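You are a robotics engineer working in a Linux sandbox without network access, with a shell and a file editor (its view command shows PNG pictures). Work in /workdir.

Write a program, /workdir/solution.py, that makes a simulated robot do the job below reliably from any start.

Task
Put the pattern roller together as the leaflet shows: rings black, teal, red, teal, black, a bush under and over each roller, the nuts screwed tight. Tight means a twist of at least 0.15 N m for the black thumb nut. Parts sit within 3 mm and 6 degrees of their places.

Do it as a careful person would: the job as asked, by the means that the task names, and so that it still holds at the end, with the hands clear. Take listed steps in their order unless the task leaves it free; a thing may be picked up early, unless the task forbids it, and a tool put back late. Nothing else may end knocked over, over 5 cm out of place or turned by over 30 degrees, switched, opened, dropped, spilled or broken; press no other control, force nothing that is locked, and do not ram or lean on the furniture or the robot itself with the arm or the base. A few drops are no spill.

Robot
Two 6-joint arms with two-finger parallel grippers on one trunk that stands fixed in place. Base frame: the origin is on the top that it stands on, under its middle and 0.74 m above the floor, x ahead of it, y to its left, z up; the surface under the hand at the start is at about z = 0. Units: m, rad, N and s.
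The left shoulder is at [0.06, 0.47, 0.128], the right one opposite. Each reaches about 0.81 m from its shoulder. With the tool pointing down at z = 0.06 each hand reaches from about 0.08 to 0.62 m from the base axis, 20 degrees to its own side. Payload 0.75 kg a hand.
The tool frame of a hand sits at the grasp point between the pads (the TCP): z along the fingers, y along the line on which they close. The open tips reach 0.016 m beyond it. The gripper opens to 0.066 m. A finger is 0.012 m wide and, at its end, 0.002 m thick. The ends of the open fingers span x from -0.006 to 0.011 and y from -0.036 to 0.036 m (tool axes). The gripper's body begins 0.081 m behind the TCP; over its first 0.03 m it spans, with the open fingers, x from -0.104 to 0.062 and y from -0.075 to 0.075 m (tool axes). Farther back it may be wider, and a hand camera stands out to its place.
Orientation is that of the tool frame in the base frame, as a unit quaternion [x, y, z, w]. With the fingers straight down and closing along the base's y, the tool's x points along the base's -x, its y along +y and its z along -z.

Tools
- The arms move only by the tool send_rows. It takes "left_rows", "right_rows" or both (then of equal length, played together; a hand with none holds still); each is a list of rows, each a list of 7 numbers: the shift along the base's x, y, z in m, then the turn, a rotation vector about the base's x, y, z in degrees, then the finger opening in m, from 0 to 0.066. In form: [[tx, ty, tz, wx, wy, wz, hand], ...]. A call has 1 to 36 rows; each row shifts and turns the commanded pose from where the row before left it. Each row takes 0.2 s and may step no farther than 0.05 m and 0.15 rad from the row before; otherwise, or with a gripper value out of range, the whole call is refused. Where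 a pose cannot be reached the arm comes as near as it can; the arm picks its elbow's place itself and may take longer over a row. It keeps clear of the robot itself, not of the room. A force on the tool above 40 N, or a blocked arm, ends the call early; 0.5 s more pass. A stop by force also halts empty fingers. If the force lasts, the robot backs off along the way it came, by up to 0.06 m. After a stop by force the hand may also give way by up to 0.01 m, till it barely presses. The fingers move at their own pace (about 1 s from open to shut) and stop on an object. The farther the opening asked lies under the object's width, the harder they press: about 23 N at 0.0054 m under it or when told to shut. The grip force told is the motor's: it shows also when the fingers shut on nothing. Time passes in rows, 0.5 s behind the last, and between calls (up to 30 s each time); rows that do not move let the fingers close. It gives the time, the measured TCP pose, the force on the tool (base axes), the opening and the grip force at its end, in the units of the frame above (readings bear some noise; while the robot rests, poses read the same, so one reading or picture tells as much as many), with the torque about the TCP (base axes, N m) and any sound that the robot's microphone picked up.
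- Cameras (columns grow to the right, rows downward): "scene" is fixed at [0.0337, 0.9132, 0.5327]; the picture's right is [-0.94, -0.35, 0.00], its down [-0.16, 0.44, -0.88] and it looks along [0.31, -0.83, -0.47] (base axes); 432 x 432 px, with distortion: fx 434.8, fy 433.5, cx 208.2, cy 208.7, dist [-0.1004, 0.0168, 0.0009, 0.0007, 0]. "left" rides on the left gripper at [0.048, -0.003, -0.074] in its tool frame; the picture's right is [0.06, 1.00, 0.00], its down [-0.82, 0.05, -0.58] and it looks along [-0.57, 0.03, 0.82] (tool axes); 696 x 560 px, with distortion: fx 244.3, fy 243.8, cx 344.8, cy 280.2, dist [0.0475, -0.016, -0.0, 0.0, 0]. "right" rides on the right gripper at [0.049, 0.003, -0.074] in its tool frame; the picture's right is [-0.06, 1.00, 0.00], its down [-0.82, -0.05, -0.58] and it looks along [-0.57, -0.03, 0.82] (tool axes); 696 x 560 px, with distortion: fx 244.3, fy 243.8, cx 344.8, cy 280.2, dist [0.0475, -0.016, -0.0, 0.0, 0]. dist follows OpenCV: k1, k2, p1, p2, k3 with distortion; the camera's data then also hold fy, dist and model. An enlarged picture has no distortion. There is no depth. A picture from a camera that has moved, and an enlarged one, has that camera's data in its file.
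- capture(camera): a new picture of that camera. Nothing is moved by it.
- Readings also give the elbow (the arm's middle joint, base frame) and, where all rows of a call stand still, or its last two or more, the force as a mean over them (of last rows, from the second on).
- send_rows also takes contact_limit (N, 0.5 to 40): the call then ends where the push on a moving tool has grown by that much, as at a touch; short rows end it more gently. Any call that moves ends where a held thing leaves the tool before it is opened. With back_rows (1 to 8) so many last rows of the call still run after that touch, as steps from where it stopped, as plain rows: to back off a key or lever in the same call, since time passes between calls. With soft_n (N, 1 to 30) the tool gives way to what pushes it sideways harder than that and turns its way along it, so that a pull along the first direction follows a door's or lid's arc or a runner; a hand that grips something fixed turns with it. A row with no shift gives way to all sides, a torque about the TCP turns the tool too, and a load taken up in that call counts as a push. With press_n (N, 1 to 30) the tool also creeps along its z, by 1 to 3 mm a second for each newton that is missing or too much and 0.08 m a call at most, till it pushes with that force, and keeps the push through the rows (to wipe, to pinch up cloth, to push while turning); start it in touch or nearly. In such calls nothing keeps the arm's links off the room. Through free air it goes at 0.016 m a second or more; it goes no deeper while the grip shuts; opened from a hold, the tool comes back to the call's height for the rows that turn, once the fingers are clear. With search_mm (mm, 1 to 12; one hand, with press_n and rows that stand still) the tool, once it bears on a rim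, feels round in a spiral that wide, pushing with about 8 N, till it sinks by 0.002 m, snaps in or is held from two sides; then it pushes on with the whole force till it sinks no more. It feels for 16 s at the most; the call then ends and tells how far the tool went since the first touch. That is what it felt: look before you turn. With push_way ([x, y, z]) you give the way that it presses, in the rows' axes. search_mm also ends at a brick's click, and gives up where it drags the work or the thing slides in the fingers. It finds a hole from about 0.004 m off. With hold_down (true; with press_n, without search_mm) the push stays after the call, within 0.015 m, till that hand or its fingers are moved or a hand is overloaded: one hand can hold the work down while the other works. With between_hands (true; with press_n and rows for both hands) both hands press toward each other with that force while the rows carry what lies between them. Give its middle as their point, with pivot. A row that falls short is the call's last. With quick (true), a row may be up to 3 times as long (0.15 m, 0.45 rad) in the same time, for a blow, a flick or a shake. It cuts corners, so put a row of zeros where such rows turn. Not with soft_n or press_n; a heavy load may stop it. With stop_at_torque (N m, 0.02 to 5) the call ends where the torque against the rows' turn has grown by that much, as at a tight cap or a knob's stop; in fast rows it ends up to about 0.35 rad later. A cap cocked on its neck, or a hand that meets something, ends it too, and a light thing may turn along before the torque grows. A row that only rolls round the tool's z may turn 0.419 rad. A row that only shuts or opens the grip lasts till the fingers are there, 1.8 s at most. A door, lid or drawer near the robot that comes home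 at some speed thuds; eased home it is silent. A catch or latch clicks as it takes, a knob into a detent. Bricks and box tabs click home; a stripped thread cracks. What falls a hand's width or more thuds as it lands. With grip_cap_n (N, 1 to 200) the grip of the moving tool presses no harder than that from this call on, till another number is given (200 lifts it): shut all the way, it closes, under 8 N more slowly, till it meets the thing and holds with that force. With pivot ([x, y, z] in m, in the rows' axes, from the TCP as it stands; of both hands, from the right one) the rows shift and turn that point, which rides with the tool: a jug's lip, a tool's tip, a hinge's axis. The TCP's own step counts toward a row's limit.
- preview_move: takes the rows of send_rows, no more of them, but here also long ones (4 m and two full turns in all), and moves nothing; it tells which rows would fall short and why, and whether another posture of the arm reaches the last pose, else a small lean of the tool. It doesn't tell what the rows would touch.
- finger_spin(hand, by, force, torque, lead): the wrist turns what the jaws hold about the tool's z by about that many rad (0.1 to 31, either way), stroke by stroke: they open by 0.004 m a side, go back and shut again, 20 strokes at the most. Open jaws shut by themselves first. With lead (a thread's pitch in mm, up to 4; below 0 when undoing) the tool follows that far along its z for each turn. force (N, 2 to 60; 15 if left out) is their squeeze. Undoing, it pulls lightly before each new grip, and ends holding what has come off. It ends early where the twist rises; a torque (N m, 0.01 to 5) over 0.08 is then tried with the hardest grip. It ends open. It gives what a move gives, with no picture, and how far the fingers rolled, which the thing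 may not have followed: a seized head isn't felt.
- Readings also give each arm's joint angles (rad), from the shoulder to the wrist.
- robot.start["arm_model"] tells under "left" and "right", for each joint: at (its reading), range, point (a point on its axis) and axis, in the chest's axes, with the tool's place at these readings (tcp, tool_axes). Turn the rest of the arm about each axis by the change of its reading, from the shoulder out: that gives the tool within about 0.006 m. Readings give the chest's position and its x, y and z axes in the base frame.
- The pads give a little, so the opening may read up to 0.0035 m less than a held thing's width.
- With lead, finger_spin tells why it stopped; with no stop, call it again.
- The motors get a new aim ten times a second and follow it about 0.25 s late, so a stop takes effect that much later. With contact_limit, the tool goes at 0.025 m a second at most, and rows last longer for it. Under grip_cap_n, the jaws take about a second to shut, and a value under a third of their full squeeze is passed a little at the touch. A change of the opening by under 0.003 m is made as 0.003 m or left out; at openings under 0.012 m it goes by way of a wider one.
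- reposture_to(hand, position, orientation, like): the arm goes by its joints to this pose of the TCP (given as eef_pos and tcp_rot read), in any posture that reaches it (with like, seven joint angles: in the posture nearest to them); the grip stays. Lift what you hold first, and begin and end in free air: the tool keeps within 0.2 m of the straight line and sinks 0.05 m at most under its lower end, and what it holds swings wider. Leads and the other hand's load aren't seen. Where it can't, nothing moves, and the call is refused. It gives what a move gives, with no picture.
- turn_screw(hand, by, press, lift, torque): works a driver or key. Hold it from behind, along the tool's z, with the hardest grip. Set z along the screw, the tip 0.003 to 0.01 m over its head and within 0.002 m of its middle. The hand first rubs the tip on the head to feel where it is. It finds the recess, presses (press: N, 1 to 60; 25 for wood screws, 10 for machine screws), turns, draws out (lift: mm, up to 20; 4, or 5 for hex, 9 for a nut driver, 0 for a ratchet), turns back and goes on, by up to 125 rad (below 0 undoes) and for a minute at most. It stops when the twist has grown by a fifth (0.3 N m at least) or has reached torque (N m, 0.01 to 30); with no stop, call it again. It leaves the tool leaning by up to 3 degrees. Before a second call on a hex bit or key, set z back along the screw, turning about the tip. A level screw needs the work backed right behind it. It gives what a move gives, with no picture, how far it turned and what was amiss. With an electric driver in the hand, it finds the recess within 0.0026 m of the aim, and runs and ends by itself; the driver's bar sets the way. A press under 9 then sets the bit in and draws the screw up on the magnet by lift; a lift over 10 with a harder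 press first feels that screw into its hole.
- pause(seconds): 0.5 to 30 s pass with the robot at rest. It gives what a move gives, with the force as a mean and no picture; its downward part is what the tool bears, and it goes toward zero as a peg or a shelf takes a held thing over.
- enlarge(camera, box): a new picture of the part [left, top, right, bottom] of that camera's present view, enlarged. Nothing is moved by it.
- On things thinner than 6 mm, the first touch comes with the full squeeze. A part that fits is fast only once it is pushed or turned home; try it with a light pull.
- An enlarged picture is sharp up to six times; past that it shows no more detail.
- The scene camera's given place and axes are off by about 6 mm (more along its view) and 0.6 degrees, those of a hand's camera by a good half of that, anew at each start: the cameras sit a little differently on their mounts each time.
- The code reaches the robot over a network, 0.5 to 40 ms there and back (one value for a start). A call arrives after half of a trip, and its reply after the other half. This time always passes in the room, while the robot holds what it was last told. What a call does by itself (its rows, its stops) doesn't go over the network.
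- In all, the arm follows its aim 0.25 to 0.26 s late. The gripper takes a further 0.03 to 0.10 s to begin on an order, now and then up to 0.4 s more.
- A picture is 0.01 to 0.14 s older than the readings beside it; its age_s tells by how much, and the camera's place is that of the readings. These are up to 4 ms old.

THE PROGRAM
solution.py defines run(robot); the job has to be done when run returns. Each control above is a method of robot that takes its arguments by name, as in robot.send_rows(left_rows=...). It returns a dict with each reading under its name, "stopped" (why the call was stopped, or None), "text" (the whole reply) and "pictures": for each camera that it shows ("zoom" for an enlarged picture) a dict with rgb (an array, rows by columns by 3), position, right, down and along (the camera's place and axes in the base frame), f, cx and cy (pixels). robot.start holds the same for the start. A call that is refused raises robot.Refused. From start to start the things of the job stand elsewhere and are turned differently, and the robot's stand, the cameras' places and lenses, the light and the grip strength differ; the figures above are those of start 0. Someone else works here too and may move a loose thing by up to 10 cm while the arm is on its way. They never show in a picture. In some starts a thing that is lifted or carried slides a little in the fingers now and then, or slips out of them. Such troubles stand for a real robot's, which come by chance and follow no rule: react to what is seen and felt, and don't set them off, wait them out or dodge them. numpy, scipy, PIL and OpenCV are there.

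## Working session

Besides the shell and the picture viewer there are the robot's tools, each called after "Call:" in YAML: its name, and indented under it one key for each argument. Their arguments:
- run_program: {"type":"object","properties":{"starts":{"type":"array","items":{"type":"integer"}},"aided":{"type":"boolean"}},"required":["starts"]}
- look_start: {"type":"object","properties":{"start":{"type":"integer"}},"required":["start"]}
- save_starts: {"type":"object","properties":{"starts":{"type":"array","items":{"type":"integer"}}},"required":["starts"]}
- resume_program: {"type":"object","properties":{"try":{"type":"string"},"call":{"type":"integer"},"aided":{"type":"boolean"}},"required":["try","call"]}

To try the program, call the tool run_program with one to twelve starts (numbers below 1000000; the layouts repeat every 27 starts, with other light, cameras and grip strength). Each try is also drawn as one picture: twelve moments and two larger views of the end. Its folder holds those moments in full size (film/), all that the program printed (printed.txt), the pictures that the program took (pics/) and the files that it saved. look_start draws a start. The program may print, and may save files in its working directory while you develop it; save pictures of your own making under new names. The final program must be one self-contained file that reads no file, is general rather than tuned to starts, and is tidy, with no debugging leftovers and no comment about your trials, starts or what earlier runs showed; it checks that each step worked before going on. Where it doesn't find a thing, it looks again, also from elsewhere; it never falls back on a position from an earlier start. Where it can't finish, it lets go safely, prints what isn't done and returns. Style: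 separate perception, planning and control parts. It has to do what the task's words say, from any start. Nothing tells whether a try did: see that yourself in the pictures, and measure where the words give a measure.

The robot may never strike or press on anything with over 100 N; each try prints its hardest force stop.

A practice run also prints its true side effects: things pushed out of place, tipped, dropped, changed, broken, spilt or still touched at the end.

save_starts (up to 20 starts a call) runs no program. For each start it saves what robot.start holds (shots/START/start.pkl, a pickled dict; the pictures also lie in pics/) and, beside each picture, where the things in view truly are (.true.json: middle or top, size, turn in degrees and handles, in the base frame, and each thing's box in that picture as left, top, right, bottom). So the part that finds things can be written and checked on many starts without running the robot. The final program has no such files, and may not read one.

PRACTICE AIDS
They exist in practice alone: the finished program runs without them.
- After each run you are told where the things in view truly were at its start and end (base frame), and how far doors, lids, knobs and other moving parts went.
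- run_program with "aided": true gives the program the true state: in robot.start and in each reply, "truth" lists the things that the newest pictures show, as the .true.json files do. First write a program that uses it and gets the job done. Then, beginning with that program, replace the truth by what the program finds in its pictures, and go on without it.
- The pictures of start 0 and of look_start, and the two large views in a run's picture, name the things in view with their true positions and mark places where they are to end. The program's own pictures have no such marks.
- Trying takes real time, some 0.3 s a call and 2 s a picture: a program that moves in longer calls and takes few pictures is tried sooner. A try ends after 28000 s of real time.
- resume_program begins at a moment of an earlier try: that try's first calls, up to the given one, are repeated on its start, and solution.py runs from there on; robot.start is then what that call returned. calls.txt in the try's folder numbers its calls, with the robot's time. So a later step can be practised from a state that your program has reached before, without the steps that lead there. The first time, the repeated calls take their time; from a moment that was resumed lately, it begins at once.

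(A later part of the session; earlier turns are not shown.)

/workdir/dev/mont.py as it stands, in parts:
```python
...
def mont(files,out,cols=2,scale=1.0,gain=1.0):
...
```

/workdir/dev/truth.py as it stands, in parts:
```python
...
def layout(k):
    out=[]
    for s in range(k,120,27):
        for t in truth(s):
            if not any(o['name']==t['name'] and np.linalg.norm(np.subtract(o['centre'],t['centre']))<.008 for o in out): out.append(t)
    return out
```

```bash
cd /workdir && cat src/50_control.py dev/lab.py dev/mv.py dev/replay.py dev/truth.py dev/lagfit.py; cat solution.py
```

```text
# ======================================================================================
# Control: one arm with its gripper and camera
# ======================================================================================

class Link:
    """The robot, with its newest readings."""

    def __init__(self, robot):
        self.robot, self.readings = robot, dict(robot.start)

    def call(self, name, **arguments):
        try:
            reply = getattr(self.robot, name)(**arguments)
        except self.robot.Refused as refusal:
            raise Trouble(f"{name} was refused: {refusal}")
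        self.readings.update({key: value for key, value in reply.items() if key != "pictures"})
        return reply


class Hand:
    FRICTION = np.array([0.004, 0.012, 0.006, 0.003, 0.006, 0.004])
    RUN_UP = np.array([0.016, 0.025, 0.025, 0.03, 0.035, 0.04])

    def __init__(self, link, side):
        self.link, self.side = link, side
        start = link.robot.start
        self.chain = Chain(start["arm_model"][side], np.array(start["chest position"]))
        self.told_mount = inverse(self.told) @ View(start["pictures"][side]).told
        self.model = Kinematics(self.chain, self.told_mount)
        self.aim, self.opening = self.told, WIDE_OPEN
        self.droop = np.array([0, 0, -0.011, 0, 0, 0])
        self.lens = View(start["pictures"][side])

    def reading(self, name):
        return self.link.readings[f"{self.side}_{name}"]

    @property
    def told(self):
        return pose(self.reading("eef_pos"), Rotation.from_quat(self.reading("tcp_rot")).as_matrix())

    @property
    def width(self):
        return self.reading("width")

    def joints_at(self, told):
        read = np.array(self.reading("joint angles"))[MOVING_JOINTS] * self.chain.signs
        q = self.chain.solve(told, read)
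        return q if q is not None and np.abs(q - read).max() < 0.15 else read

    @property
    def q(self):
        return self.joints_at(self.told)

    @property
    def tool(self):
        return self.model.tool(self.q)

    @property
    def lag(self):
        """How far the joints' aims lie from the joints."""
        return self.joints_at(self.aim) - self.q

    def send(self, postures, opening=None, **options):
        """Plays one row for each posture, more where a step is long. Tells whether it ran to its end."""
        self.opening = self.opening if opening is None else float(np.clip(opening, 0, WIDE_OPEN))
        steps, aim = [], self.aim
        for q in postures:
            target = aim if q is None else self.chain.forward(q)
            step = gap(aim, target)
            count = 1 + int(max(norm(step[:3]) / 0.049, norm(step[3:]) / 0.148))
            steps += [step / count] * count
            aim = target
        for first in range(0, len(steps), 36):
            batch = steps[first:first + 36]
            rows = [[*map(float, step[:3]), *map(float, step[3:] / DEG), self.opening] for step in batch]
            reply = self.link.call("send_rows", **{f"{self.side}_rows": rows}, **options)
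            if reply["stopped"] or any("out of reach" in key for key in reply):
                self.aim = self.told
                return False
            for step in batch:
                self.aim = nudged(self.aim, step)
        return True

    def grip(self, opening, **options):
        self.send([None], opening, **options)
        return self.width

    def rest(self, rows=1):
        self.send([None] * rows)

    def straight(self, start, end, step):
        """Postures along a straight way between two tool poses."""
        way = gap(start, end)
        count = 1 + int(max(norm(way[:3]), 0.3 * norm(way[3:])) / step)
        postures = [self.model.solve(nudged(start, way * (i + 1) / count)) for i in range(count)]
        if any(q is None for q in postures):
            raise Trouble(f"the {self.side} hand can't reach there")
        return postures

    def look(self, target=None, span=None):
        """A picture: the whole one, or one enlarged to show this span around the target."""
        zoom = 1.0
        if span is not None:
            self.lens.T = self.model.camera(self.q)
            zoom = min(6.0, self.lens.size[1] * self.lens.pixel_size(target) / span)
        if zoom < 1.2:
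            picture = self.link.call("capture", camera=self.side)["pictures"][self.side]
        else:
            half = self.lens.size / zoom / 2
            middle = np.clip(self.lens.project(target), half, self.lens.size - half)
            box = [int(v) for v in (*(middle - half), *(middle + half))]
            picture = self.link.call("enlarge", camera=self.side, box=box)["pictures"]["zoom"]
        return self.view_of(picture)

    def view_of(self, picture):
        view = View(picture)
        view.hand, view.opening = self, self.width
        view.q = self.joints_at(view.told @ inverse(self.told_mount))
        view.T = self.model.camera(view.q)
        Fingers(view.opening).mask(view, self.model.tool(view.q))
        return view

    def travel(self, space, goal, opening=None):
        """Goes to a posture along a clear way, pausing at its corners."""
        stops, postures = space.route(self.q, goal), []
        for a, b in zip(stops, stops[1:]):
            lead = self.droop + self.FRICTION * np.clip((b - a) / 0.02, -1, 1)
            postures += [q + lead for q in space.way([a, b], 0.04)] + [None]
        if not self.send(postures, opening):
            raise Trouble(f"the {self.side} arm was held up: {self.link.readings['stopped'] or 'out of reach'}")

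    def slide(self, T, step=8 * MM, **options):
        """Goes straight to T, with the joints' aims leading as they do now."""
        lag = self.lag
        return self.send([q + lag for q in self.straight(self.tool, T, step)] + [None], **options)

    def settle(self, T, tolerance, way=-EZ, point=(0, 0, 0), tries=6):
        """Comes to rest at T along the way given, so that friction holds every joint back alike each time.
        Returns how far off the tool's point has stayed, across that way."""
        q = self.straight(T, T, 1)[0]
        change = q - self.straight(T, shifted(T, -4 * MM * way), 1)[0]
        signs = np.where(np.abs(change) > 4e-4, np.sign(change), np.sign(q - self.q + 1e-9))
        lag = signs * self.FRICTION + self.droop
        for attempt in range(tries):
            self.send([q + lag - signs * self.RUN_UP * share for share in (1, 1, 0.5, 0)] + [None])
            miss = apply(self.tool, point) - apply(T, point)
            across = norm(miss - (miss @ way) * way)
            print("   settle", miss * 1e3, (self.q - q) * 1e3)
            if across < tolerance and abs(miss @ way) < 2 * MM + tolerance:
                break
            lag = lag + (q - self.q) * (1.0 if attempt == 0 else 0.6)
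        self.droop += 0.5 * (self.lag - signs * self.FRICTION - self.droop)
        return across
import sys,glob,time,pickle,json
for _f in sorted(glob.glob('/workdir/src/[0-5]*.py')): exec(compile(open(_f).read(),_f,'exec'))
from probe import Log,tool
from PIL import Image
np.set_printoptions(precision=1,suppress=True,linewidth=170)
def draw(v,shape,T,img=None,screens=(),reach=3):
    img=(255*(v.rgb/255)**.7).astype(np.uint8) if img is None else img
    s=Sighting(v,shape,T,reach,screens)
    if len(s.points):
        m,w=s.match(T,2.0)
        for u,ww in zip(s.uv,w): cv2.circle(img,tuple(np.round(u*16).astype(int)),16,(0,255,0) if ww>0.3 else (255,0,255),-1,cv2.LINE_AA,4)
    return img
N=[0]
def show(tag,v,*things):
    img=None
    for sh,T in things: img=draw(v,sh,T,img)
    N[0]+=1; Image.fromarray(v.rgb if img is None else img).save(f'v{N[0]:03d}_{tag}.jpg',quality=92)
def go(h,T,opening=None):
    q0,q1=h.q,h.straight(T,T,1)[0]; n=1+int(max(np.abs(q1-q0).max()/.12,norm(T[:3,3]-h.tool[:3,3])/.04))
    return h.send([q0+(q1-q0)*(i+1)/n for i in range(n)]+[None],opening)
def calibrate(h):
    s=1 if h.side=='left' else -1
    go(h,pose([.33,.16*s,.24],tool(0,0)))
    v=h.look(); m=find_mount([v,h.lens0],h.told_mount); h.model.mount=m; v=h.view_of(v.pic)
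    f=find_bench(v); print(h.side,'mount',gap(h.told_mount,m)*1e3,'bench',f.score,f.count,f.T[:3,3]*1e3)
    h.model.restart(inverse(pose(f.T[:3,3]*(1,1,0),about_z(math.atan2(f.T[1,0],f.T[0,0])))))
    vs=[v]; print(register(v))
    for p,y,pt in(([-.05,.14,.24],-40,0),([.02,.16,.22],40,-10),([-.02,.25,.24],0,10),([-.03,.06,.22],-90,15),([.08,.2,.2],90,-10),([0,.12,.21],0,-15)):
        go(h,pose(np.array(p)*[1,s,1]-[0,.04*(s<0)*2,0],tool(y*s,pt))); v=h.look(); T=v.T; ok=register(v); vs.append(v)
        print(ok,gap(T,v.T)*1e3); show('cal',v,(Bench(),pose()))
    print(h.model.errors*1e3)
_vo=Hand.view_of
def _view_of(s,pic):
    v=_vo(s,pic); v.pic=pic; return v
Hand.view_of=_view_of
class Lab:
    def __init__(s,robot):
        s.L=Log(robot); s.link=Link(s.L); s.l=Hand(s.link,'left'); s.r=Hand(s.link,'right')
        for h in(s.l,s.r): h.lens0=h.view_of(robot.start['pictures'][h.side])
        s.known=[]; s.update(robot.start)
    def update(s,r): s.known=r.get('truth',[])
    def truth(s,name,near=None):
        T=[t for t in s.link.readings.get('truth',[]) if name in t['name']]
        for t in T: t['w']=np.array(t['centre'])-[.33,.04,0]
        return sorted(T,key=lambda t:0 if near is None else norm(t['w']-near))
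    def dump(s):
        pickle.dump({h.side:(h.model,h.told_mount,h.droop,h.aim,h.opening) for h in(s.l,s.r)},open('state.pkl','wb'))
def lab(f):
    def run(robot):
        sys.stdout=open('out.txt','w',buffering=1); X=Lab(robot)
        try: f(X)
        except Exception:
            import traceback; traceback.print_exc(file=sys.stdout)
        finally:
            X.L.save(); X.dump(); sys.stdout.close(); sys.stdout=sys.__stdout__
    return run
def say(h,tag,ref=None):
    T=h.tool; print(tag,'t',h.link.readings['time_s'],'p',(T[:3,3]-(0 if ref is None else ref[:3,3]))*1e3,'F',h.reading('wrist_force'),'M',h.reading('torque'),'w %.1f'%(h.width*1e3),'grip',h.reading('finger_force'),'lagz %.1f'%((h.aim[2,3]-h.told[2,3])*1e3),h.link.readings['stopped'] or '')
def sight(h,shape,T,span,prior=spread(.01,.15),reaches=(30,15,7,4,3),tag='part'):
    v=h.look(T[:3,3],span); f=fit_shape([v],shape,T,prior,reaches); show(tag,v,(shape,f.T)); 
    print(' ',tag,'%.2f %d'%(f.score,f.count),f.T[:3,3]*1e3,'axis',f.T[:3,2]/DEG); return f.T,v
def pick(X,h,shape,name,near,yaw=0,pitch=0,depth=None,cap=None):
    R=tool(yaw,pitch); h.look(); P=pose(near)
    go(h,pose(P[:3,3]+[0,0,.2],R)); v=h.look(); register(v)
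    t=X.truth(name,near)[0]; P=pose(t['w']); depth=depth or min(shape.height-.002,.014)
    G=pose(P[:3,3]+EZ*(shape.height/2-depth)-R@[.003,0,.016],R)
    H=shifted(G,-R[:,2]*.045); go(h,H,min(.066,shape.radius*2+.02)); register(h.look())
    P,v=sight(h,shape,P,shape.radius*2+.04); print('  truth',t['w']*1e3)
    G=pose(P[:3,3]+EZ*(shape.height/2-depth)-R@[.003,0,.016],R)
    h.settle(shifted(G,-R[:,2]*.025),.001,R[:,2]); h.slide(G); say(h,'down',G)
    h.grip(0,**({} if cap is None else dict(grip_cap_n=cap))); say(h,'shut',G); I=inverse(h.tool)@P; I[1,3]=0
    h.send(h.straight(h.tool,shifted(h.tool,EZ*.06),.015)+[None]); say(h,'lifted',G)
    return I
def inhand(h,shape,I,span=None):
    v=h.look(apply(h.tool,I[:3,3]),span or shape.radius*2+.02); T=h.model.tool(v.q)
    f=fit_shape([v],shape,T@I,spread(.003,.1),[24,12,6,4,3]); show('held',v,(shape,f.T)); I=inverse(T)@f.T
    print('  held %.2f %d'%(f.score,f.count),I[:3,3]*1e3,'axis',I[:3,2]/DEG); return I
def upright(h,I,foot,shape,R):
    "tool pose with the held part's underside centre at foot"
    a=R@I[:3,2]; sg=np.sign(a[2]); R=swing(a*sg,EZ)@R; pt=apply(I,[0,0,-sg*shape.height/2])
    return pose(foot-R@pt,R),pt
def cage_error(h,screens,y):
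    v=h.look(np.array([0,y,.12]),.2); f=fit_shape([v],Bench(),pose(),spread(.002,.006),[9,5,3,3],screens,pivot=v.eye); show('cage',v,(Bench(),f.T))
    e=apply(f.T,[0,y,TIP])-[0,y,TIP]; print('  cage %.2f %d'%(f.score,f.count),e*1e3,turn_vector(f.T[:3,:3])/DEG); return e
SH={'white bush':BUSH,'red leaf ring':RED_RING,'black thumb nut':NUT,'foam feed roller':FOAM,'black stripe ring':BLACK_RING,'teal dot ring':TEAL_RING}
def true_parts(s):
    from truth import layout
    out=[]
    for t in layout(s%27):
        c=np.array(t['centre'])-[.33,.04,0]
        if t['name'] in SH: out.append([t['name'],pose(c),[Cylinder(t['size'][0]/2,t['foot_top_z'][0],t['foot_top_z'][1],*c[:2])]])
        elif 'handle' in t['name'] or 'plate' in t['name']:
            T=pose(c,about_z(t['yaw']*DEG)); h=np.array(t['size'])/2; out.append([t['name'],T,[Placed(Box(-h,h),T)]])
    return out
import sys,glob; sys.path.insert(0,'/workdir/dev')
from mont import mont
run=sorted(glob.glob(f'/workdir/runs/{sys.argv[1]}*'))[0]
fs=[glob.glob(f'{run}/v{int(i):03d}_*')[0] for i in sys.argv[2].split(',')]
mont(fs,'/workdir/pics/m.png',int(sys.argv[3]) if len(sys.argv)>3 else 3,float(sys.argv[4]) if len(sys.argv)>4 else .7,float(sys.argv[5]) if len(sys.argv)>5 else 1)
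import sys; sys.path.insert(0,'/workdir/dev')
from lab import *
import types
def loadpic(path):
    P=json.load(open(path[:-4]+'.json')); P['rgb']=np.array(Image.open(path).convert('RGB')); return P
class Fake:
    Refused=Exception
def replay(run,learn=False):
    "yields (index, view, readings) of a logged run"
    d=glob.glob(f'/workdir/runs/{run}*')[0]; L=pickle.load(open(d+'/log.pkl','rb')); files=sorted(glob.glob(d+'/pics/*.png'))
    R=Fake(); R.start=dict(L[0][2]); R.start['pictures']={c:loadpic(f'{d}/pics/000_{c}.png') for c in('left','right','scene')}
    files=[f for f in files if '/000_' not in f]; link=Link(R); H={s:Hand(link,s) for s in('left','right')}
    if os.path.exists(d+'/state.pkl'):
        for s,x in pickle.load(open(d+'/state.pkl','rb')).items(): H[s].model=x[0]
    else:
        for s,h in H.items():
            m=find_mount([h.view_of(R.start['pictures'][s])],h.told_mount); h.model.mount=h.told_mount if m is None else m; h.model.restart(pose([-.33,-.04,0]))
    for l in L[1:]:
        link.readings.update(l[2])
        if l[3]:
            f=files.pop(0)
            if l[1]['camera'] in H:
                v=H[l[1]['camera']].view_of(loadpic(f)); v.file=f; v.truth=l[2].get('truth'); v.zoom='zoom' in f; yield v
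def triangulate(pairs):
    A=np.zeros((3,3)); b=np.zeros(3)
    for v,u in pairs:
        d=v.ray(u); M=np.eye(3)-np.outer(d,d); A+=M; b+=M@v.eye
    X=np.linalg.solve(A,b); return X,[norm(v.project(X)-u) for v,u in pairs]
import json,glob,numpy as np
def truth(s):
    out=[]
    for f in sorted(glob.glob(f'/workdir/shots/{s}/pics/*.true.json')):
        d=json.load(open(f)); L=d if isinstance(d,list) else d.get('things',d)
        for t in L:
            if not any(o['name']==t['name'] and np.linalg.norm(np.subtract(o['centre'],t['centre']))<.004 for o in out): out.append(t)
    return out
def layout(k):
    out=[]
    for s in range(k,120,27):
        for t in truth(s):
            if not any(o['name']==t['name'] and np.linalg.norm(np.subtract(o['centre'],t['centre']))<.008 for o in out): out.append(t)
    return out
import sys; sys.path.insert(0,'/workdir/dev')
from lab import *
def series(run,side):
    L=pickle.load(open(f'/workdir/runs/{run}/log.pkl','rb')); s=L[0][2]; C=Chain(s['arm_model'][side],np.array(s['chest position']))
    told=lambda r: pose(r[side+'_eef_pos'],Rotation.from_quat(r[side+'_tcp_rot']).as_matrix())
    aim=told(s); out=[]; seg=0; prev=None
    for l in L[1:]:
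        if l[0]!='send_rows': continue
        r=l[2]; rows=l[1].get(side+'_rows')
        if rows is None: continue
        read=np.array(r[side+'_joint angles'])[MOVING_JOINTS]*C.signs; way=np.zeros(6); qa=C.solve(aim,read)
        for row in rows:
            aim=nudged(aim,np.r_[row[:3],np.array(row[3:6])*DEG]); qb=C.solve(aim,read)
            if qa is not None and qb is not None: way=np.clip(way+(qb-qa),-.04,.04)
            qa=qb
        if r['stopped'] or any('out of reach' in k for k in r) or 'press_n' in l[1]: seg+=1; aim=told(r); continue
        q=C.solve(told(r),read)
        if q is None or qa is None: continue
        P,A=C.axes(q); p=told(r)[:3,3]; F=np.array(r[side+'_wrist_force']); M=np.array(r[side+'_torque'])
        tau=np.array([A[j]@(np.cross(p-P[j],F)+M) for j in range(6)])
        ms=[(1,(P[1]+P[2])/2,0.8),(2,(P[2]+P[3])/2,0.75),(5,p-A[5]*0.11,0.8)]
        g=np.array([sum(A[j]@np.cross(x-P[j],[0,0,-9.81*m]) for k,x,m in ms if k>=j) for j in range(6)])
        out.append((seg,q,qa-q,tau,g,way))
    return out
if __name__=='__main__':
  np.set_printoptions(precision=2)
  import matplotlib; matplotlib.use('Agg'); import matplotlib.pyplot as plt
import sys; sys.path.insert(0,'/workdir/dev')
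from lab import *
@lab
def run(X):
    l,r=X.l,X.r; P=true_parts(2); solids=FIXTURES+POSTS+[s for p in P for s in p[2]]
    go(r,pose([.25,-.4,.28],tool()))
    def tour(h,name,c,size,dist,n,pitches=(-25,0,25)):
        sp=Space(h.model,solids,.066); eyes=[]; pts=np.array(c)+np.random.default_rng(0).uniform(-1,1,(30,3))*size/4
        scr=POSTS*('cage' not in name)+[s for p in P for s in p[2] if norm(p[1][:3,3]-c)>.07]
        for k in range(n):
            t=time.process_time(); q=viewpoint(sp,h.q,pts,scr,dist,eyes,pitches); t1=time.process_time(); h.travel(sp,q,.066); t2=time.process_time()
            v=h.look(); ok=register(v); v=h.look(np.array(c),size); eyes.append(v.eye); show(name,v); print(name,k,ok,v.eye*1e3,'cpu %.2f %.2f'%(t1-t,t2-t1),(h.q-q)*1e3)
    calibrate(l)
    tour(l,'cage',[0,0,.1],.19,.1,4,(-25,0,25,45)); tour(l,'tip',[0,PITCH,.16],.04,.05,3,(0,25,50,70))
    tour(l,'black',[.05,.137,.021],.08,.07,3); tour(l,'red',[.011,.298,.032],.09,.07,3); tour(l,'teal',[-.103,.146,.023],.08,.07,3); tour(l,'plate',[.125,0,.029],.16,.09,3)
    l.travel(Space(l.model,solids,.066),l.model.solve(pose([-.05,.4,.25],tool())))
    calibrate(r)
    tour(r,'cage',[0,0,.1],.19,.1,2,(-25,0,25,45)); tour(r,'foam',[.139,-.168,.062],.14,.11,3,(0,25,45)); tour(r,'handle',[-.065,-.317,.07],.18,.12,5,(-25,0,25,45))
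    tour(r,'sleeve',[-.065,-.255,.129],.05,.06,2); tour(r,'nut',[.122,-.436,.024],.045,.06,4,(-25,0,25,40))
```

View /workdir/start0/pics/000_scene.png

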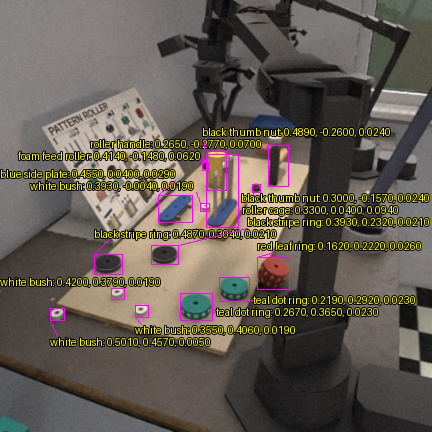

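```bash
cd /workdir && python3 -c "
import sys; sys.path.insert(0,'dev')
from truth import *
ab={'white bush':'w','red leaf ring':'R','black thumb nut':'n','foam feed roller':'F','black stripe ring':'K','teal dot ring':'T','roller handle':'H','blue side plate':'P'}
for k in range(27):
    L=sorted(layout(k),key=lambda t:ab.get(t['name'],'z')); s=''
    for t in L:
        if t['name'] in ab and ab[t['name']]!='P':
            c=(np.array(t['centre'])-[.33,.04,0])*1e3; tl=t.get('tilt',0)
            s+='%s(%d,%d%s%s) '%(ab[t['name']],c[0],c[1],(',t%d'%tl if tl>3 else ''),(',y%d'%t['yaw'] if ab[t['name']]=='H' else ''))
    print(k,s)
print(layout(0)[0])
"; ls runs/014_start2 | head -60; cat dev/probe.py | head -40; cat dev/mont.py
```

```text
0 F(83,-188) H(-65,-317,y-90) K(156,264) K(63,192) R(-168,182,t18) T(-63,325) T(-111,252) n(158,-300) n(-30,-197) n(81,-294) w(63,-44) w(24,366) w(170,417,t180) w(89,339) 
1 F(12,-131) H(-132,-228,t15,y-47) K(-125,396) K(40,153) R(-48,131) T(-153,104,t26) T(26,230) n(200,-399) n(74,-343) n(23,-417) w(148,184) w(192,271,t59) w(152,398) w(0,384) 
2 F(138,-168) H(-65,-317,y-90) K(-47,408,t25) K(49,136) R(11,298) T(-103,146) T(-154,288,t24) n(122,-436) n(-12,-216) n(-121,-329) w(118,-104) w(105,242) w(157,390) w(107,286) 
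3 F(63,-106) H(-65,-317,y-90) K(-121,378) K(13,130) R(-163,218,t21) T(-124,119) T(-56,226) n(144,-359) n(-134,-295) n(-201,-187,t90) w(83,47) w(138,365) w(93,243) w(197,313) 
4 F(36,-177) H(-65,-317,y-90) K(-118,371) K(113,156) R(-13,256) T(-135,121) T(-133,251) n(227,-418,t133) n(64,-465) n(-1,-248) w(11,141) w(27,365) w(121,287) w(87,226) 
5 F(24,-219) H(-65,-317,y-90) K(5,404,t29) K(8,150) R(-139,316) T(-123,17) T(-121,135) n(167,-419) n(-128,-194) n(-106,-304) w(97,157) w(90,274) w(0,330) w(84,396) 
6 F(156,-201) H(-65,-317,y-90) K(-65,395) K(148,195) R(34,300) T(-75,261) T(-159,76,t21) n(89,-353) n(-161,-246) n(240,-416,t90) w(57,13) w(4,379) w(60,381) w(172,334) 
7 F(55,-202) H(-65,-317,y-90) K(0,389) K(48,122) R(-10,294) T(-106,18) T(-151,135,t28) n(226,-318,t144) n(-42,-193) n(87,-398) w(72,59) w(-134,363) w(59,326) w(124,412,t90) 
8 F(157,-249) H(-149,-133,t21,y86) K(-115,326) K(76,118) R(-83,5) T(-130,178) T(-18,209) n(191,-367) n(35,-374) n(-30,-443) w(92,-54) w(139,356) w(84,232) w(42,370) 
9 F(-9,-181) H(-117,-251,t77,y37) K(199,379,t21) K(34,199) R(-132,316) T(-165,194,t18) T(-150,-3,t30) n(124,-366) n(-90,-125) n(-21,-326) w(83,88) w(-48,396) w(-27,334) w(64,435,t180) 
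10 F(16,-193) H(-119,-21,t15,y25) K(-57,398) K(66,161) R(-36,253) T(-75,143) T(-154,274,t24) n(153,-289) n(96,-433) n(6,-268) w(17,-115) w(175,274) w(87,240) w(-71,329) 
11 F(123,-160) H(-92,-302,t15,y16) K(-92,364) K(28,179) R(-67,55) T(-80,276) T(-161,49,t20) n(165,-255) n(-85,-373) n(-98,-111) w(157,-4) w(198,284) w(76,311) w(17,345) 
12 F(9,-227) H(-65,-317,y-90) K(-85,379) K(66,179) R(-37,138) T(-42,288) T(-150,122,t30) n(105,-313) n(-49,-103) n(-127,-207) w(5,-126) w(173,389) w(164,291) w(89,278) 
13 F(13,-146) H(-65,-317,y-90) K(120,352) K(70,131) R(-158,253,t25) T(-64,300) T(-153,78,t26) n(161,-399) n(-12,-477,t144) n(-84,-203) w(8,188) w(168,231) w(118,285) w(41,373) 
14 F(82,-121) H(-65,-317,y-90) K(-101,338) K(51,163) R(-125,26) T(-59,204) T(-152,205,t27) n(182,-364) n(46,-323) n(-158,-300,t44) w(114,362) w(-118,398) w(88,224) w(144,-104) 
15 F(85,-152) H(-65,-317,y-90) K(99,224) K(41,130) R(-64,45) T(-152,79,t27) T(-86,277) n(101,-295) n(-17,-292) n(-139,-203) w(63,56) w(-51,408,t51) w(63,363) w(192,388,t56) 
16 F(102,-150) H(-116,-106,t15,y38) K(163,321) K(133,196) R(-102,253) T(-161,-1,t20) T(-109,77) n(177,-298) n(-25,-373) n(25,-459) w(90,129) w(-128,372) w(93,351) w(196,410,t180) 
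17 F(50,-122) H(-103,-149,t15,y34) K(-142,336) K(34,199) R(-140,240) T(-84,78) T(-47,197) n(177,-431) n(83,-337) n(-199,-51,t90) w(90,122) w(37,331) w(111,413) w(145,341) 
18 F(-2,-220) H(-115,-33,t15,y7) K(86,304) K(112,190) R(-52,224) T(-52,128) T(-149,161,t31) n(164,-337) n(-108,-139) n(65,-248) w(45,129) w(-134,326) w(46,413) w(208,278,t180) 
19 F(32,-154) H(-153,-214,t15,y-81) K(-125,386) K(16,155) R(-164,274,t20) T(-115,158) T(-65,255) n(168,-356) n(-133,-313) n(96,-473) w(161,149) w(152,305) w(33,348) w(154,346) 
20 F(51,-158) H(-65,-317,y-90) K(-40,344) K(22,185) R(34,300) T(-151,240,t28) T(-85,48) n(143,-390) n(-119,-265) n(-56,-71) w(67,-67) w(152,371) w(-16,407,t57) w(212,236,t180) 
21 F(151,-208) H(-65,-317,y-90) K(110,370) K(72,157) R(-52,175) T(-97,29) T(-149,313,t31) n(-5,-291) n(19,-245) n(198,-277) w(66,6) w(182,327) w(73,273) w(-37,395) 
22 F(-10,-193) H(-143,-265,t15,y7) K(-125,367) K(9,128) R(34,300) T(-80,94) T(-64,281) n(180,-324) n(-110,-128) n(-179,-156,t145) w(178,-20) w(184,369) w(100,301) w(107,219) 
23 F(6,-205) H(-65,-317,y-90) K(66,260) K(50,156) R(-143,193) T(-65,169) T(-78,33) n(100,-418) n(7,-489,t90) n(37,-281) w(69,10) w(163,385) w(-1,338) w(66,361) 
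24 F(13,-139) H(-65,-317,y-90) K(-81,336) K(131,194) R(-167,25,t18) T(-78,131) T(-127,244) n(176,-438) n(-106,-153) n(-163,-211) w(144,-124) w(163,318) w(115,283) w(-79,412,t90) 
25 F(159,-130) H(-127,-259,t4,y3) K(89,371) K(26,172) R(34,300) T(-75,249) T(-116,66) n(133,-279) n(-181,-316,t145) n(8,-284) w(169,-8) w(197,285) w(104,282) w(-110,371) 
26 F(103,-146) H(-65,-317,y-90) K(-149,346,t29) K(11,176) R(-158,43,t25) T(-115,179) T(-129,261) n(141,-351) n(-116,-284) n(76,-397) w(72,111) w(183,299) w(-24,423,t180) w(153,393) 
{'name': 'white bush', 'centre': [0.393, -0.004, 0.019], 'size': [0.022, 0.022, 0.009], 'yaw': 148.0, 'tilt': 0, 'foot_top_z': [0.014, 0.023], 'box': [193, 196, 212, 213]}
calls.txt
film
film.png
log.pkl
out.txt
pics
printed.txt
solution.py
state.pkl
v001_cal.jpg
v002_cal.jpg
v003_cal.jpg
v004_cal.jpg
v005_cal.jpg
v006_cal.jpg
v007_cage.jpg
v008_cage.jpg
v009_cage.jpg
v010_cage.jpg
v011_tip.jpg
v012_tip.jpg
v013_tip.jpg
v014_black.jpg
v015_black.jpg
v016_black.jpg
v017_red.jpg
v018_red.jpg
v019_red.jpg
v020_teal.jpg
v021_teal.jpg
v022_teal.jpg
v023_plate.jpg
v024_plate.jpg
v025_plate.jpg
v026_cal.jpg
v027_cal.jpg
v028_cal.jpg
v029_cal.jpg
v030_cal.jpg
v031_cal.jpg
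v032_cage.jpg
v033_cage.jpg
v034_foam.jpg
v035_foam.jpg
v036_foam.jpg
v037_handle.jpg
v038_handle.jpg
v039_handle.jpg
v040_handle.jpg
v041_handle.jpg
v042_sleeve.jpg
v043_sleeve.jpg
v044_nut.jpg
v045_nut.jpg
v046_nut.jpg
v047_nut.jpg
import time, pickle, numpy as np
from scipy.spatial.transform import Rotation as Rot
np.set_printoptions(precision=4, suppress=True, linewidth=170)
class Log:
    def __init__(s, robot):
        s.r=robot; s.log=[]; s.start=robot.start; s.last=robot.start; s.Refused=robot.Refused
        s.log.append(('start',{},{k:v for k,v in robot.start.items() if k!='pictures'},{c:{k:v for k,v in p.items() if k!='rgb'} for c,p in robot.start.get('pictures',{}).items()},0))
    def __getattr__(s,name):
        def f(**kw):
            t=time.time()
            r=getattr(s.r,name)(**kw)
            s.log.append((name,kw,{k:v for k,v in r.items() if k!='pictures'},{c:{k:v for k,v in p.items() if k!='rgb'} for c,p in r.get('pictures',{}).items()},time.time()-t))
            if 'left_eef_pos' in r or 'right_eef_pos' in r: s.last={**s.last,**r}
            return r
        return f
    def save(s):
        pickle.dump(s.log,open('log.pkl','wb'))

DOWN=np.array([[-1.,0,0],[0,1,0],[0,0,-1]])
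def Rz(d): return Rot.from_euler('z',d,degrees=True).as_matrix()
def Ry(d): return Rot.from_euler('y',d,degrees=True).as_matrix()
def Rx(d): return Rot.from_euler('x',d,degrees=True).as_matrix()
def tool(yaw=0,pitch=0,roll=0):
    "pitch>0: fingers point forward (away from camera side)"
    return Rz(yaw)@Ry(-pitch)@Rx(roll)@DOWN
class Arm:
    def __init__(s,L,side):
        s.L=L; s.side=side; s.p,s.R=s.read(); s.w=L.last[side+'_width']; s.w=min(s.w,0.066)
    def read(s):
        r=s.L.last
        return np.array(r[s.side+'_eef_pos']),Rot.from_quat(r[s.side+'_tcp_rot']).as_matrix()
    def rows(s,p,R,w=None,step=0.04,astep=0.14,n=None):
        p=np.array(p,float); w=s.w if w is None else w
        dv=Rot.from_matrix(R@s.R.T).as_rotvec(); dp=p-s.p
        n=n or int(max(1,np.ceil(np.linalg.norm(dp)/step),np.ceil(np.linalg.norm(dv)/astep)))
        s.p,s.R,s.w=p,R,w
        return [[*map(float,dp/n),*map(float,np.degrees(dv/n)),float(w)]]*n
    def send(s,rows,**kw):
        while rows:
            r=s.L.send_rows(**{s.side+'_rows':rows[:36]},**kw); rows=rows[36:]
import sys,glob
from PIL import Image, ImageDraw
def mont(files,out,cols=2,scale=1.0,gain=1.0):
    ims=[Image.open(f).convert('RGB') for f in files]
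    w=int(max(i.width for i in ims)*scale); h=int(max(i.height for i in ims)*scale)
    W=Image.new('RGB',(w*cols,h*((len(ims)+cols-1)//cols)))
    for k,(m,f) in enumerate(zip(ims,files)):
        if gain!=1: m=m.point(lambda v:int(255*(v/255)**(1/gain)))
        m=m.resize((int(m.width*scale),int(m.height*scale)),Image.LANCZOS); ImageDraw.Draw(m).text((3,3),f.split('/')[-1],fill=(255,255,0))
        W.paste(m,((k%cols)*w,(k//cols)*h))
    W.save(out)
if __name__=='__main__':
    run=glob.glob(f'/workdir/runs/{sys.argv[1]}*')[0]
    fs=[glob.glob(f'{run}/pics/{int(i):03d}_*.png')[0] for i in sys.argv[2].split(',')]
    mont(fs,'/workdir/pics/m.png',int(sys.argv[3]) if len(sys.argv)>3 else 2,float(sys.argv[4]) if len(sys.argv)>4 else 1,float(sys.argv[5]) if len(sys.argv)>5 else 1)
```

```bash
cd /workdir && python3 dev/mv.py 014 7,9,11,14,17,20,23,34,37,39,42,44 4 0.6 1
```

```text
(no output)
```

View /workdir/pics/m.png

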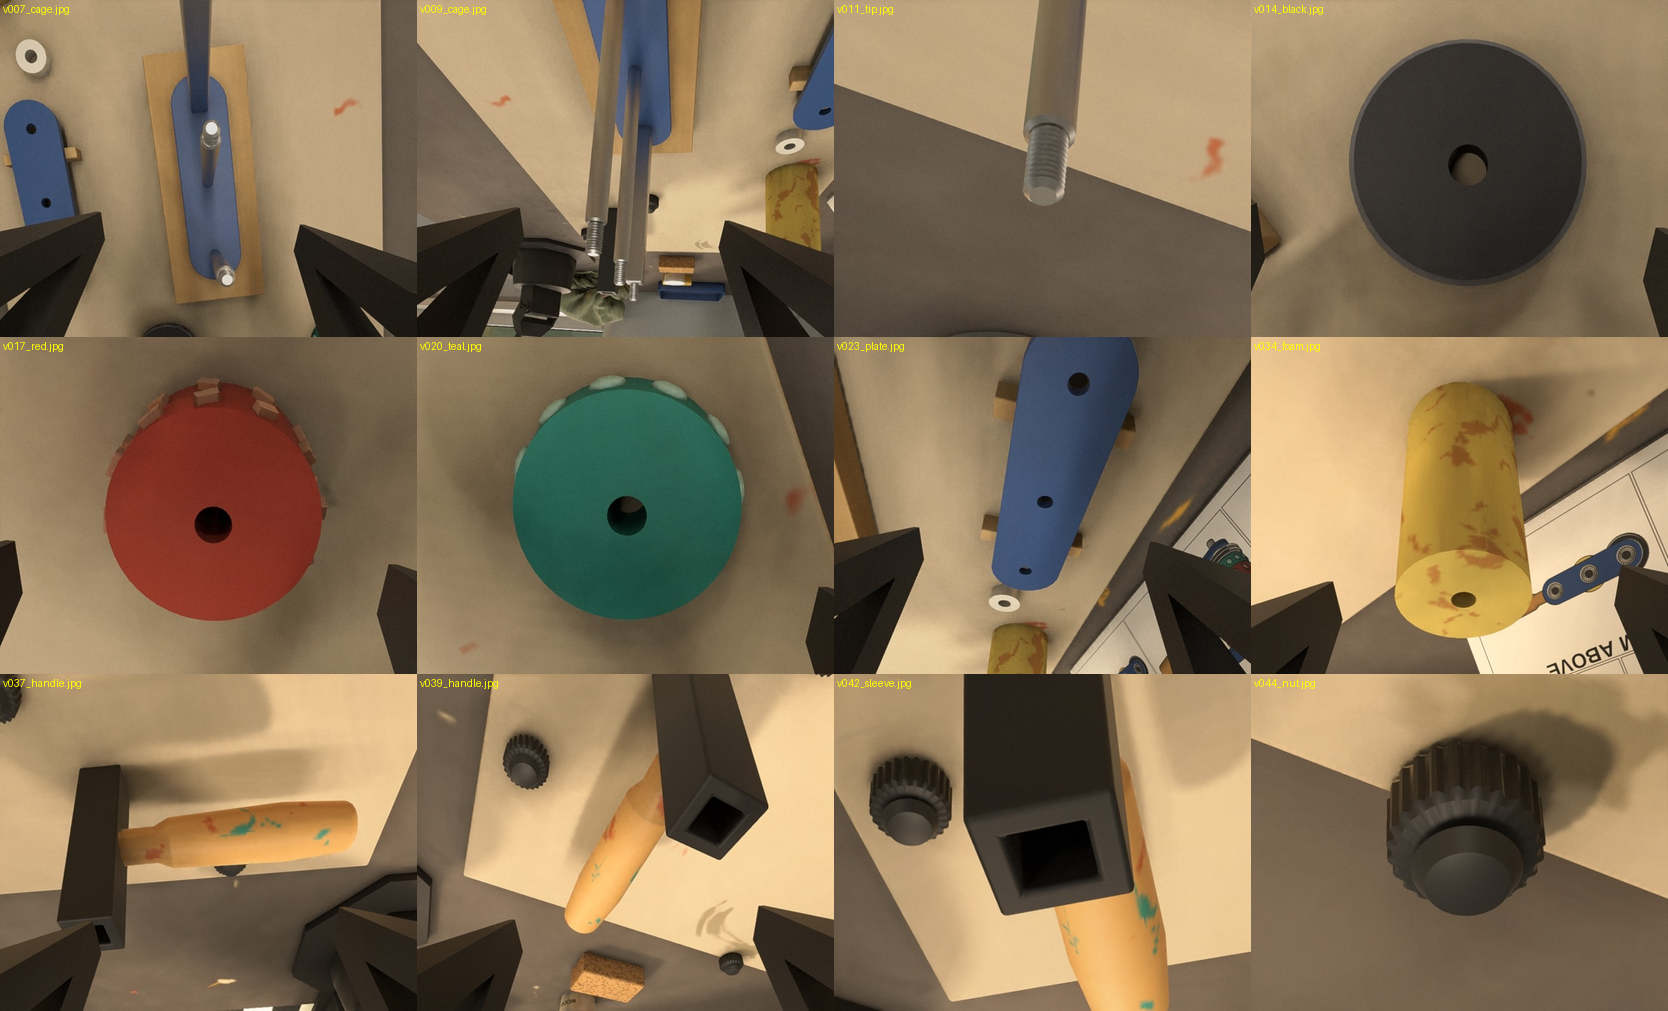

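```bash
cd /workdir && python3 -c "
import sys; sys.path.insert(0,'dev')
from mont import mont
from truth import *
mont(['runs/014_start2/v038_handle.jpg','runs/014_start2/v040_handle.jpg','runs/014_start2/v041_handle.jpg','shots/1/pics/000_right.png','shots/9/pics/000_right.png','shots/22/pics/000_right.png'],'pics/m.png',3,.7,1.2)
for k in (0,1,8,9,10,22,25):
    print(k,[t for t in layout(k) if 'handle' in t['name']][0])
"
```

```text
0 {'name': 'roller handle', 'centre': [0.265, -0.277, 0.07], 'size': [0.146, 0.029, 0.115], 'yaw': -90.0, 'tilt': 1, 'foot_top_z': [0.011, 0.13], 'box': [-28, 72, 3, 103]}
1 {'name': 'roller handle', 'centre': [0.198, -0.188, 0.043], 'size': [0.146, 0.029, 0.115], 'yaw': -47.0, 'tilt': 15, 'foot_top_z': [-0.031, 0.117], 'box': [-10, -4, -4, 7]}
8 {'name': 'roller handle', 'centre': [0.181, -0.093, 0.036], 'size': [0.146, 0.029, 0.115], 'yaw': 86.0, 'tilt': 21, 'foot_top_z': [-0.044, 0.116], 'box': [24, -25, 112, -1]}
9 {'name': 'roller handle', 'centre': [0.213, -0.211, 0.027], 'size': [0.146, 0.029, 0.115], 'yaw': 37.0, 'tilt': 77, 'foot_top_z': [-0.002, 0.057], 'box': [-28, 62, 6, 108]}
10 {'name': 'roller handle', 'centre': [0.211, 0.019, 0.043], 'size': [0.146, 0.029, 0.115], 'yaw': 25.0, 'tilt': 15, 'foot_top_z': [-0.031, 0.117], 'box': [-7, -25, 120, 87]}
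22 {'name': 'roller handle', 'centre': [0.187, -0.225, 0.043], 'size': [0.146, 0.029, 0.115], 'yaw': 7.0, 'tilt': 15, 'foot_top_z': [-0.031, 0.117]}
25 {'name': 'roller handle', 'centre': [0.203, -0.219, 0.063], 'size': [0.146, 0.029, 0.115], 'yaw': 3.0, 'tilt': 4, 'foot_top_z': [0.0, 0.126]}
```

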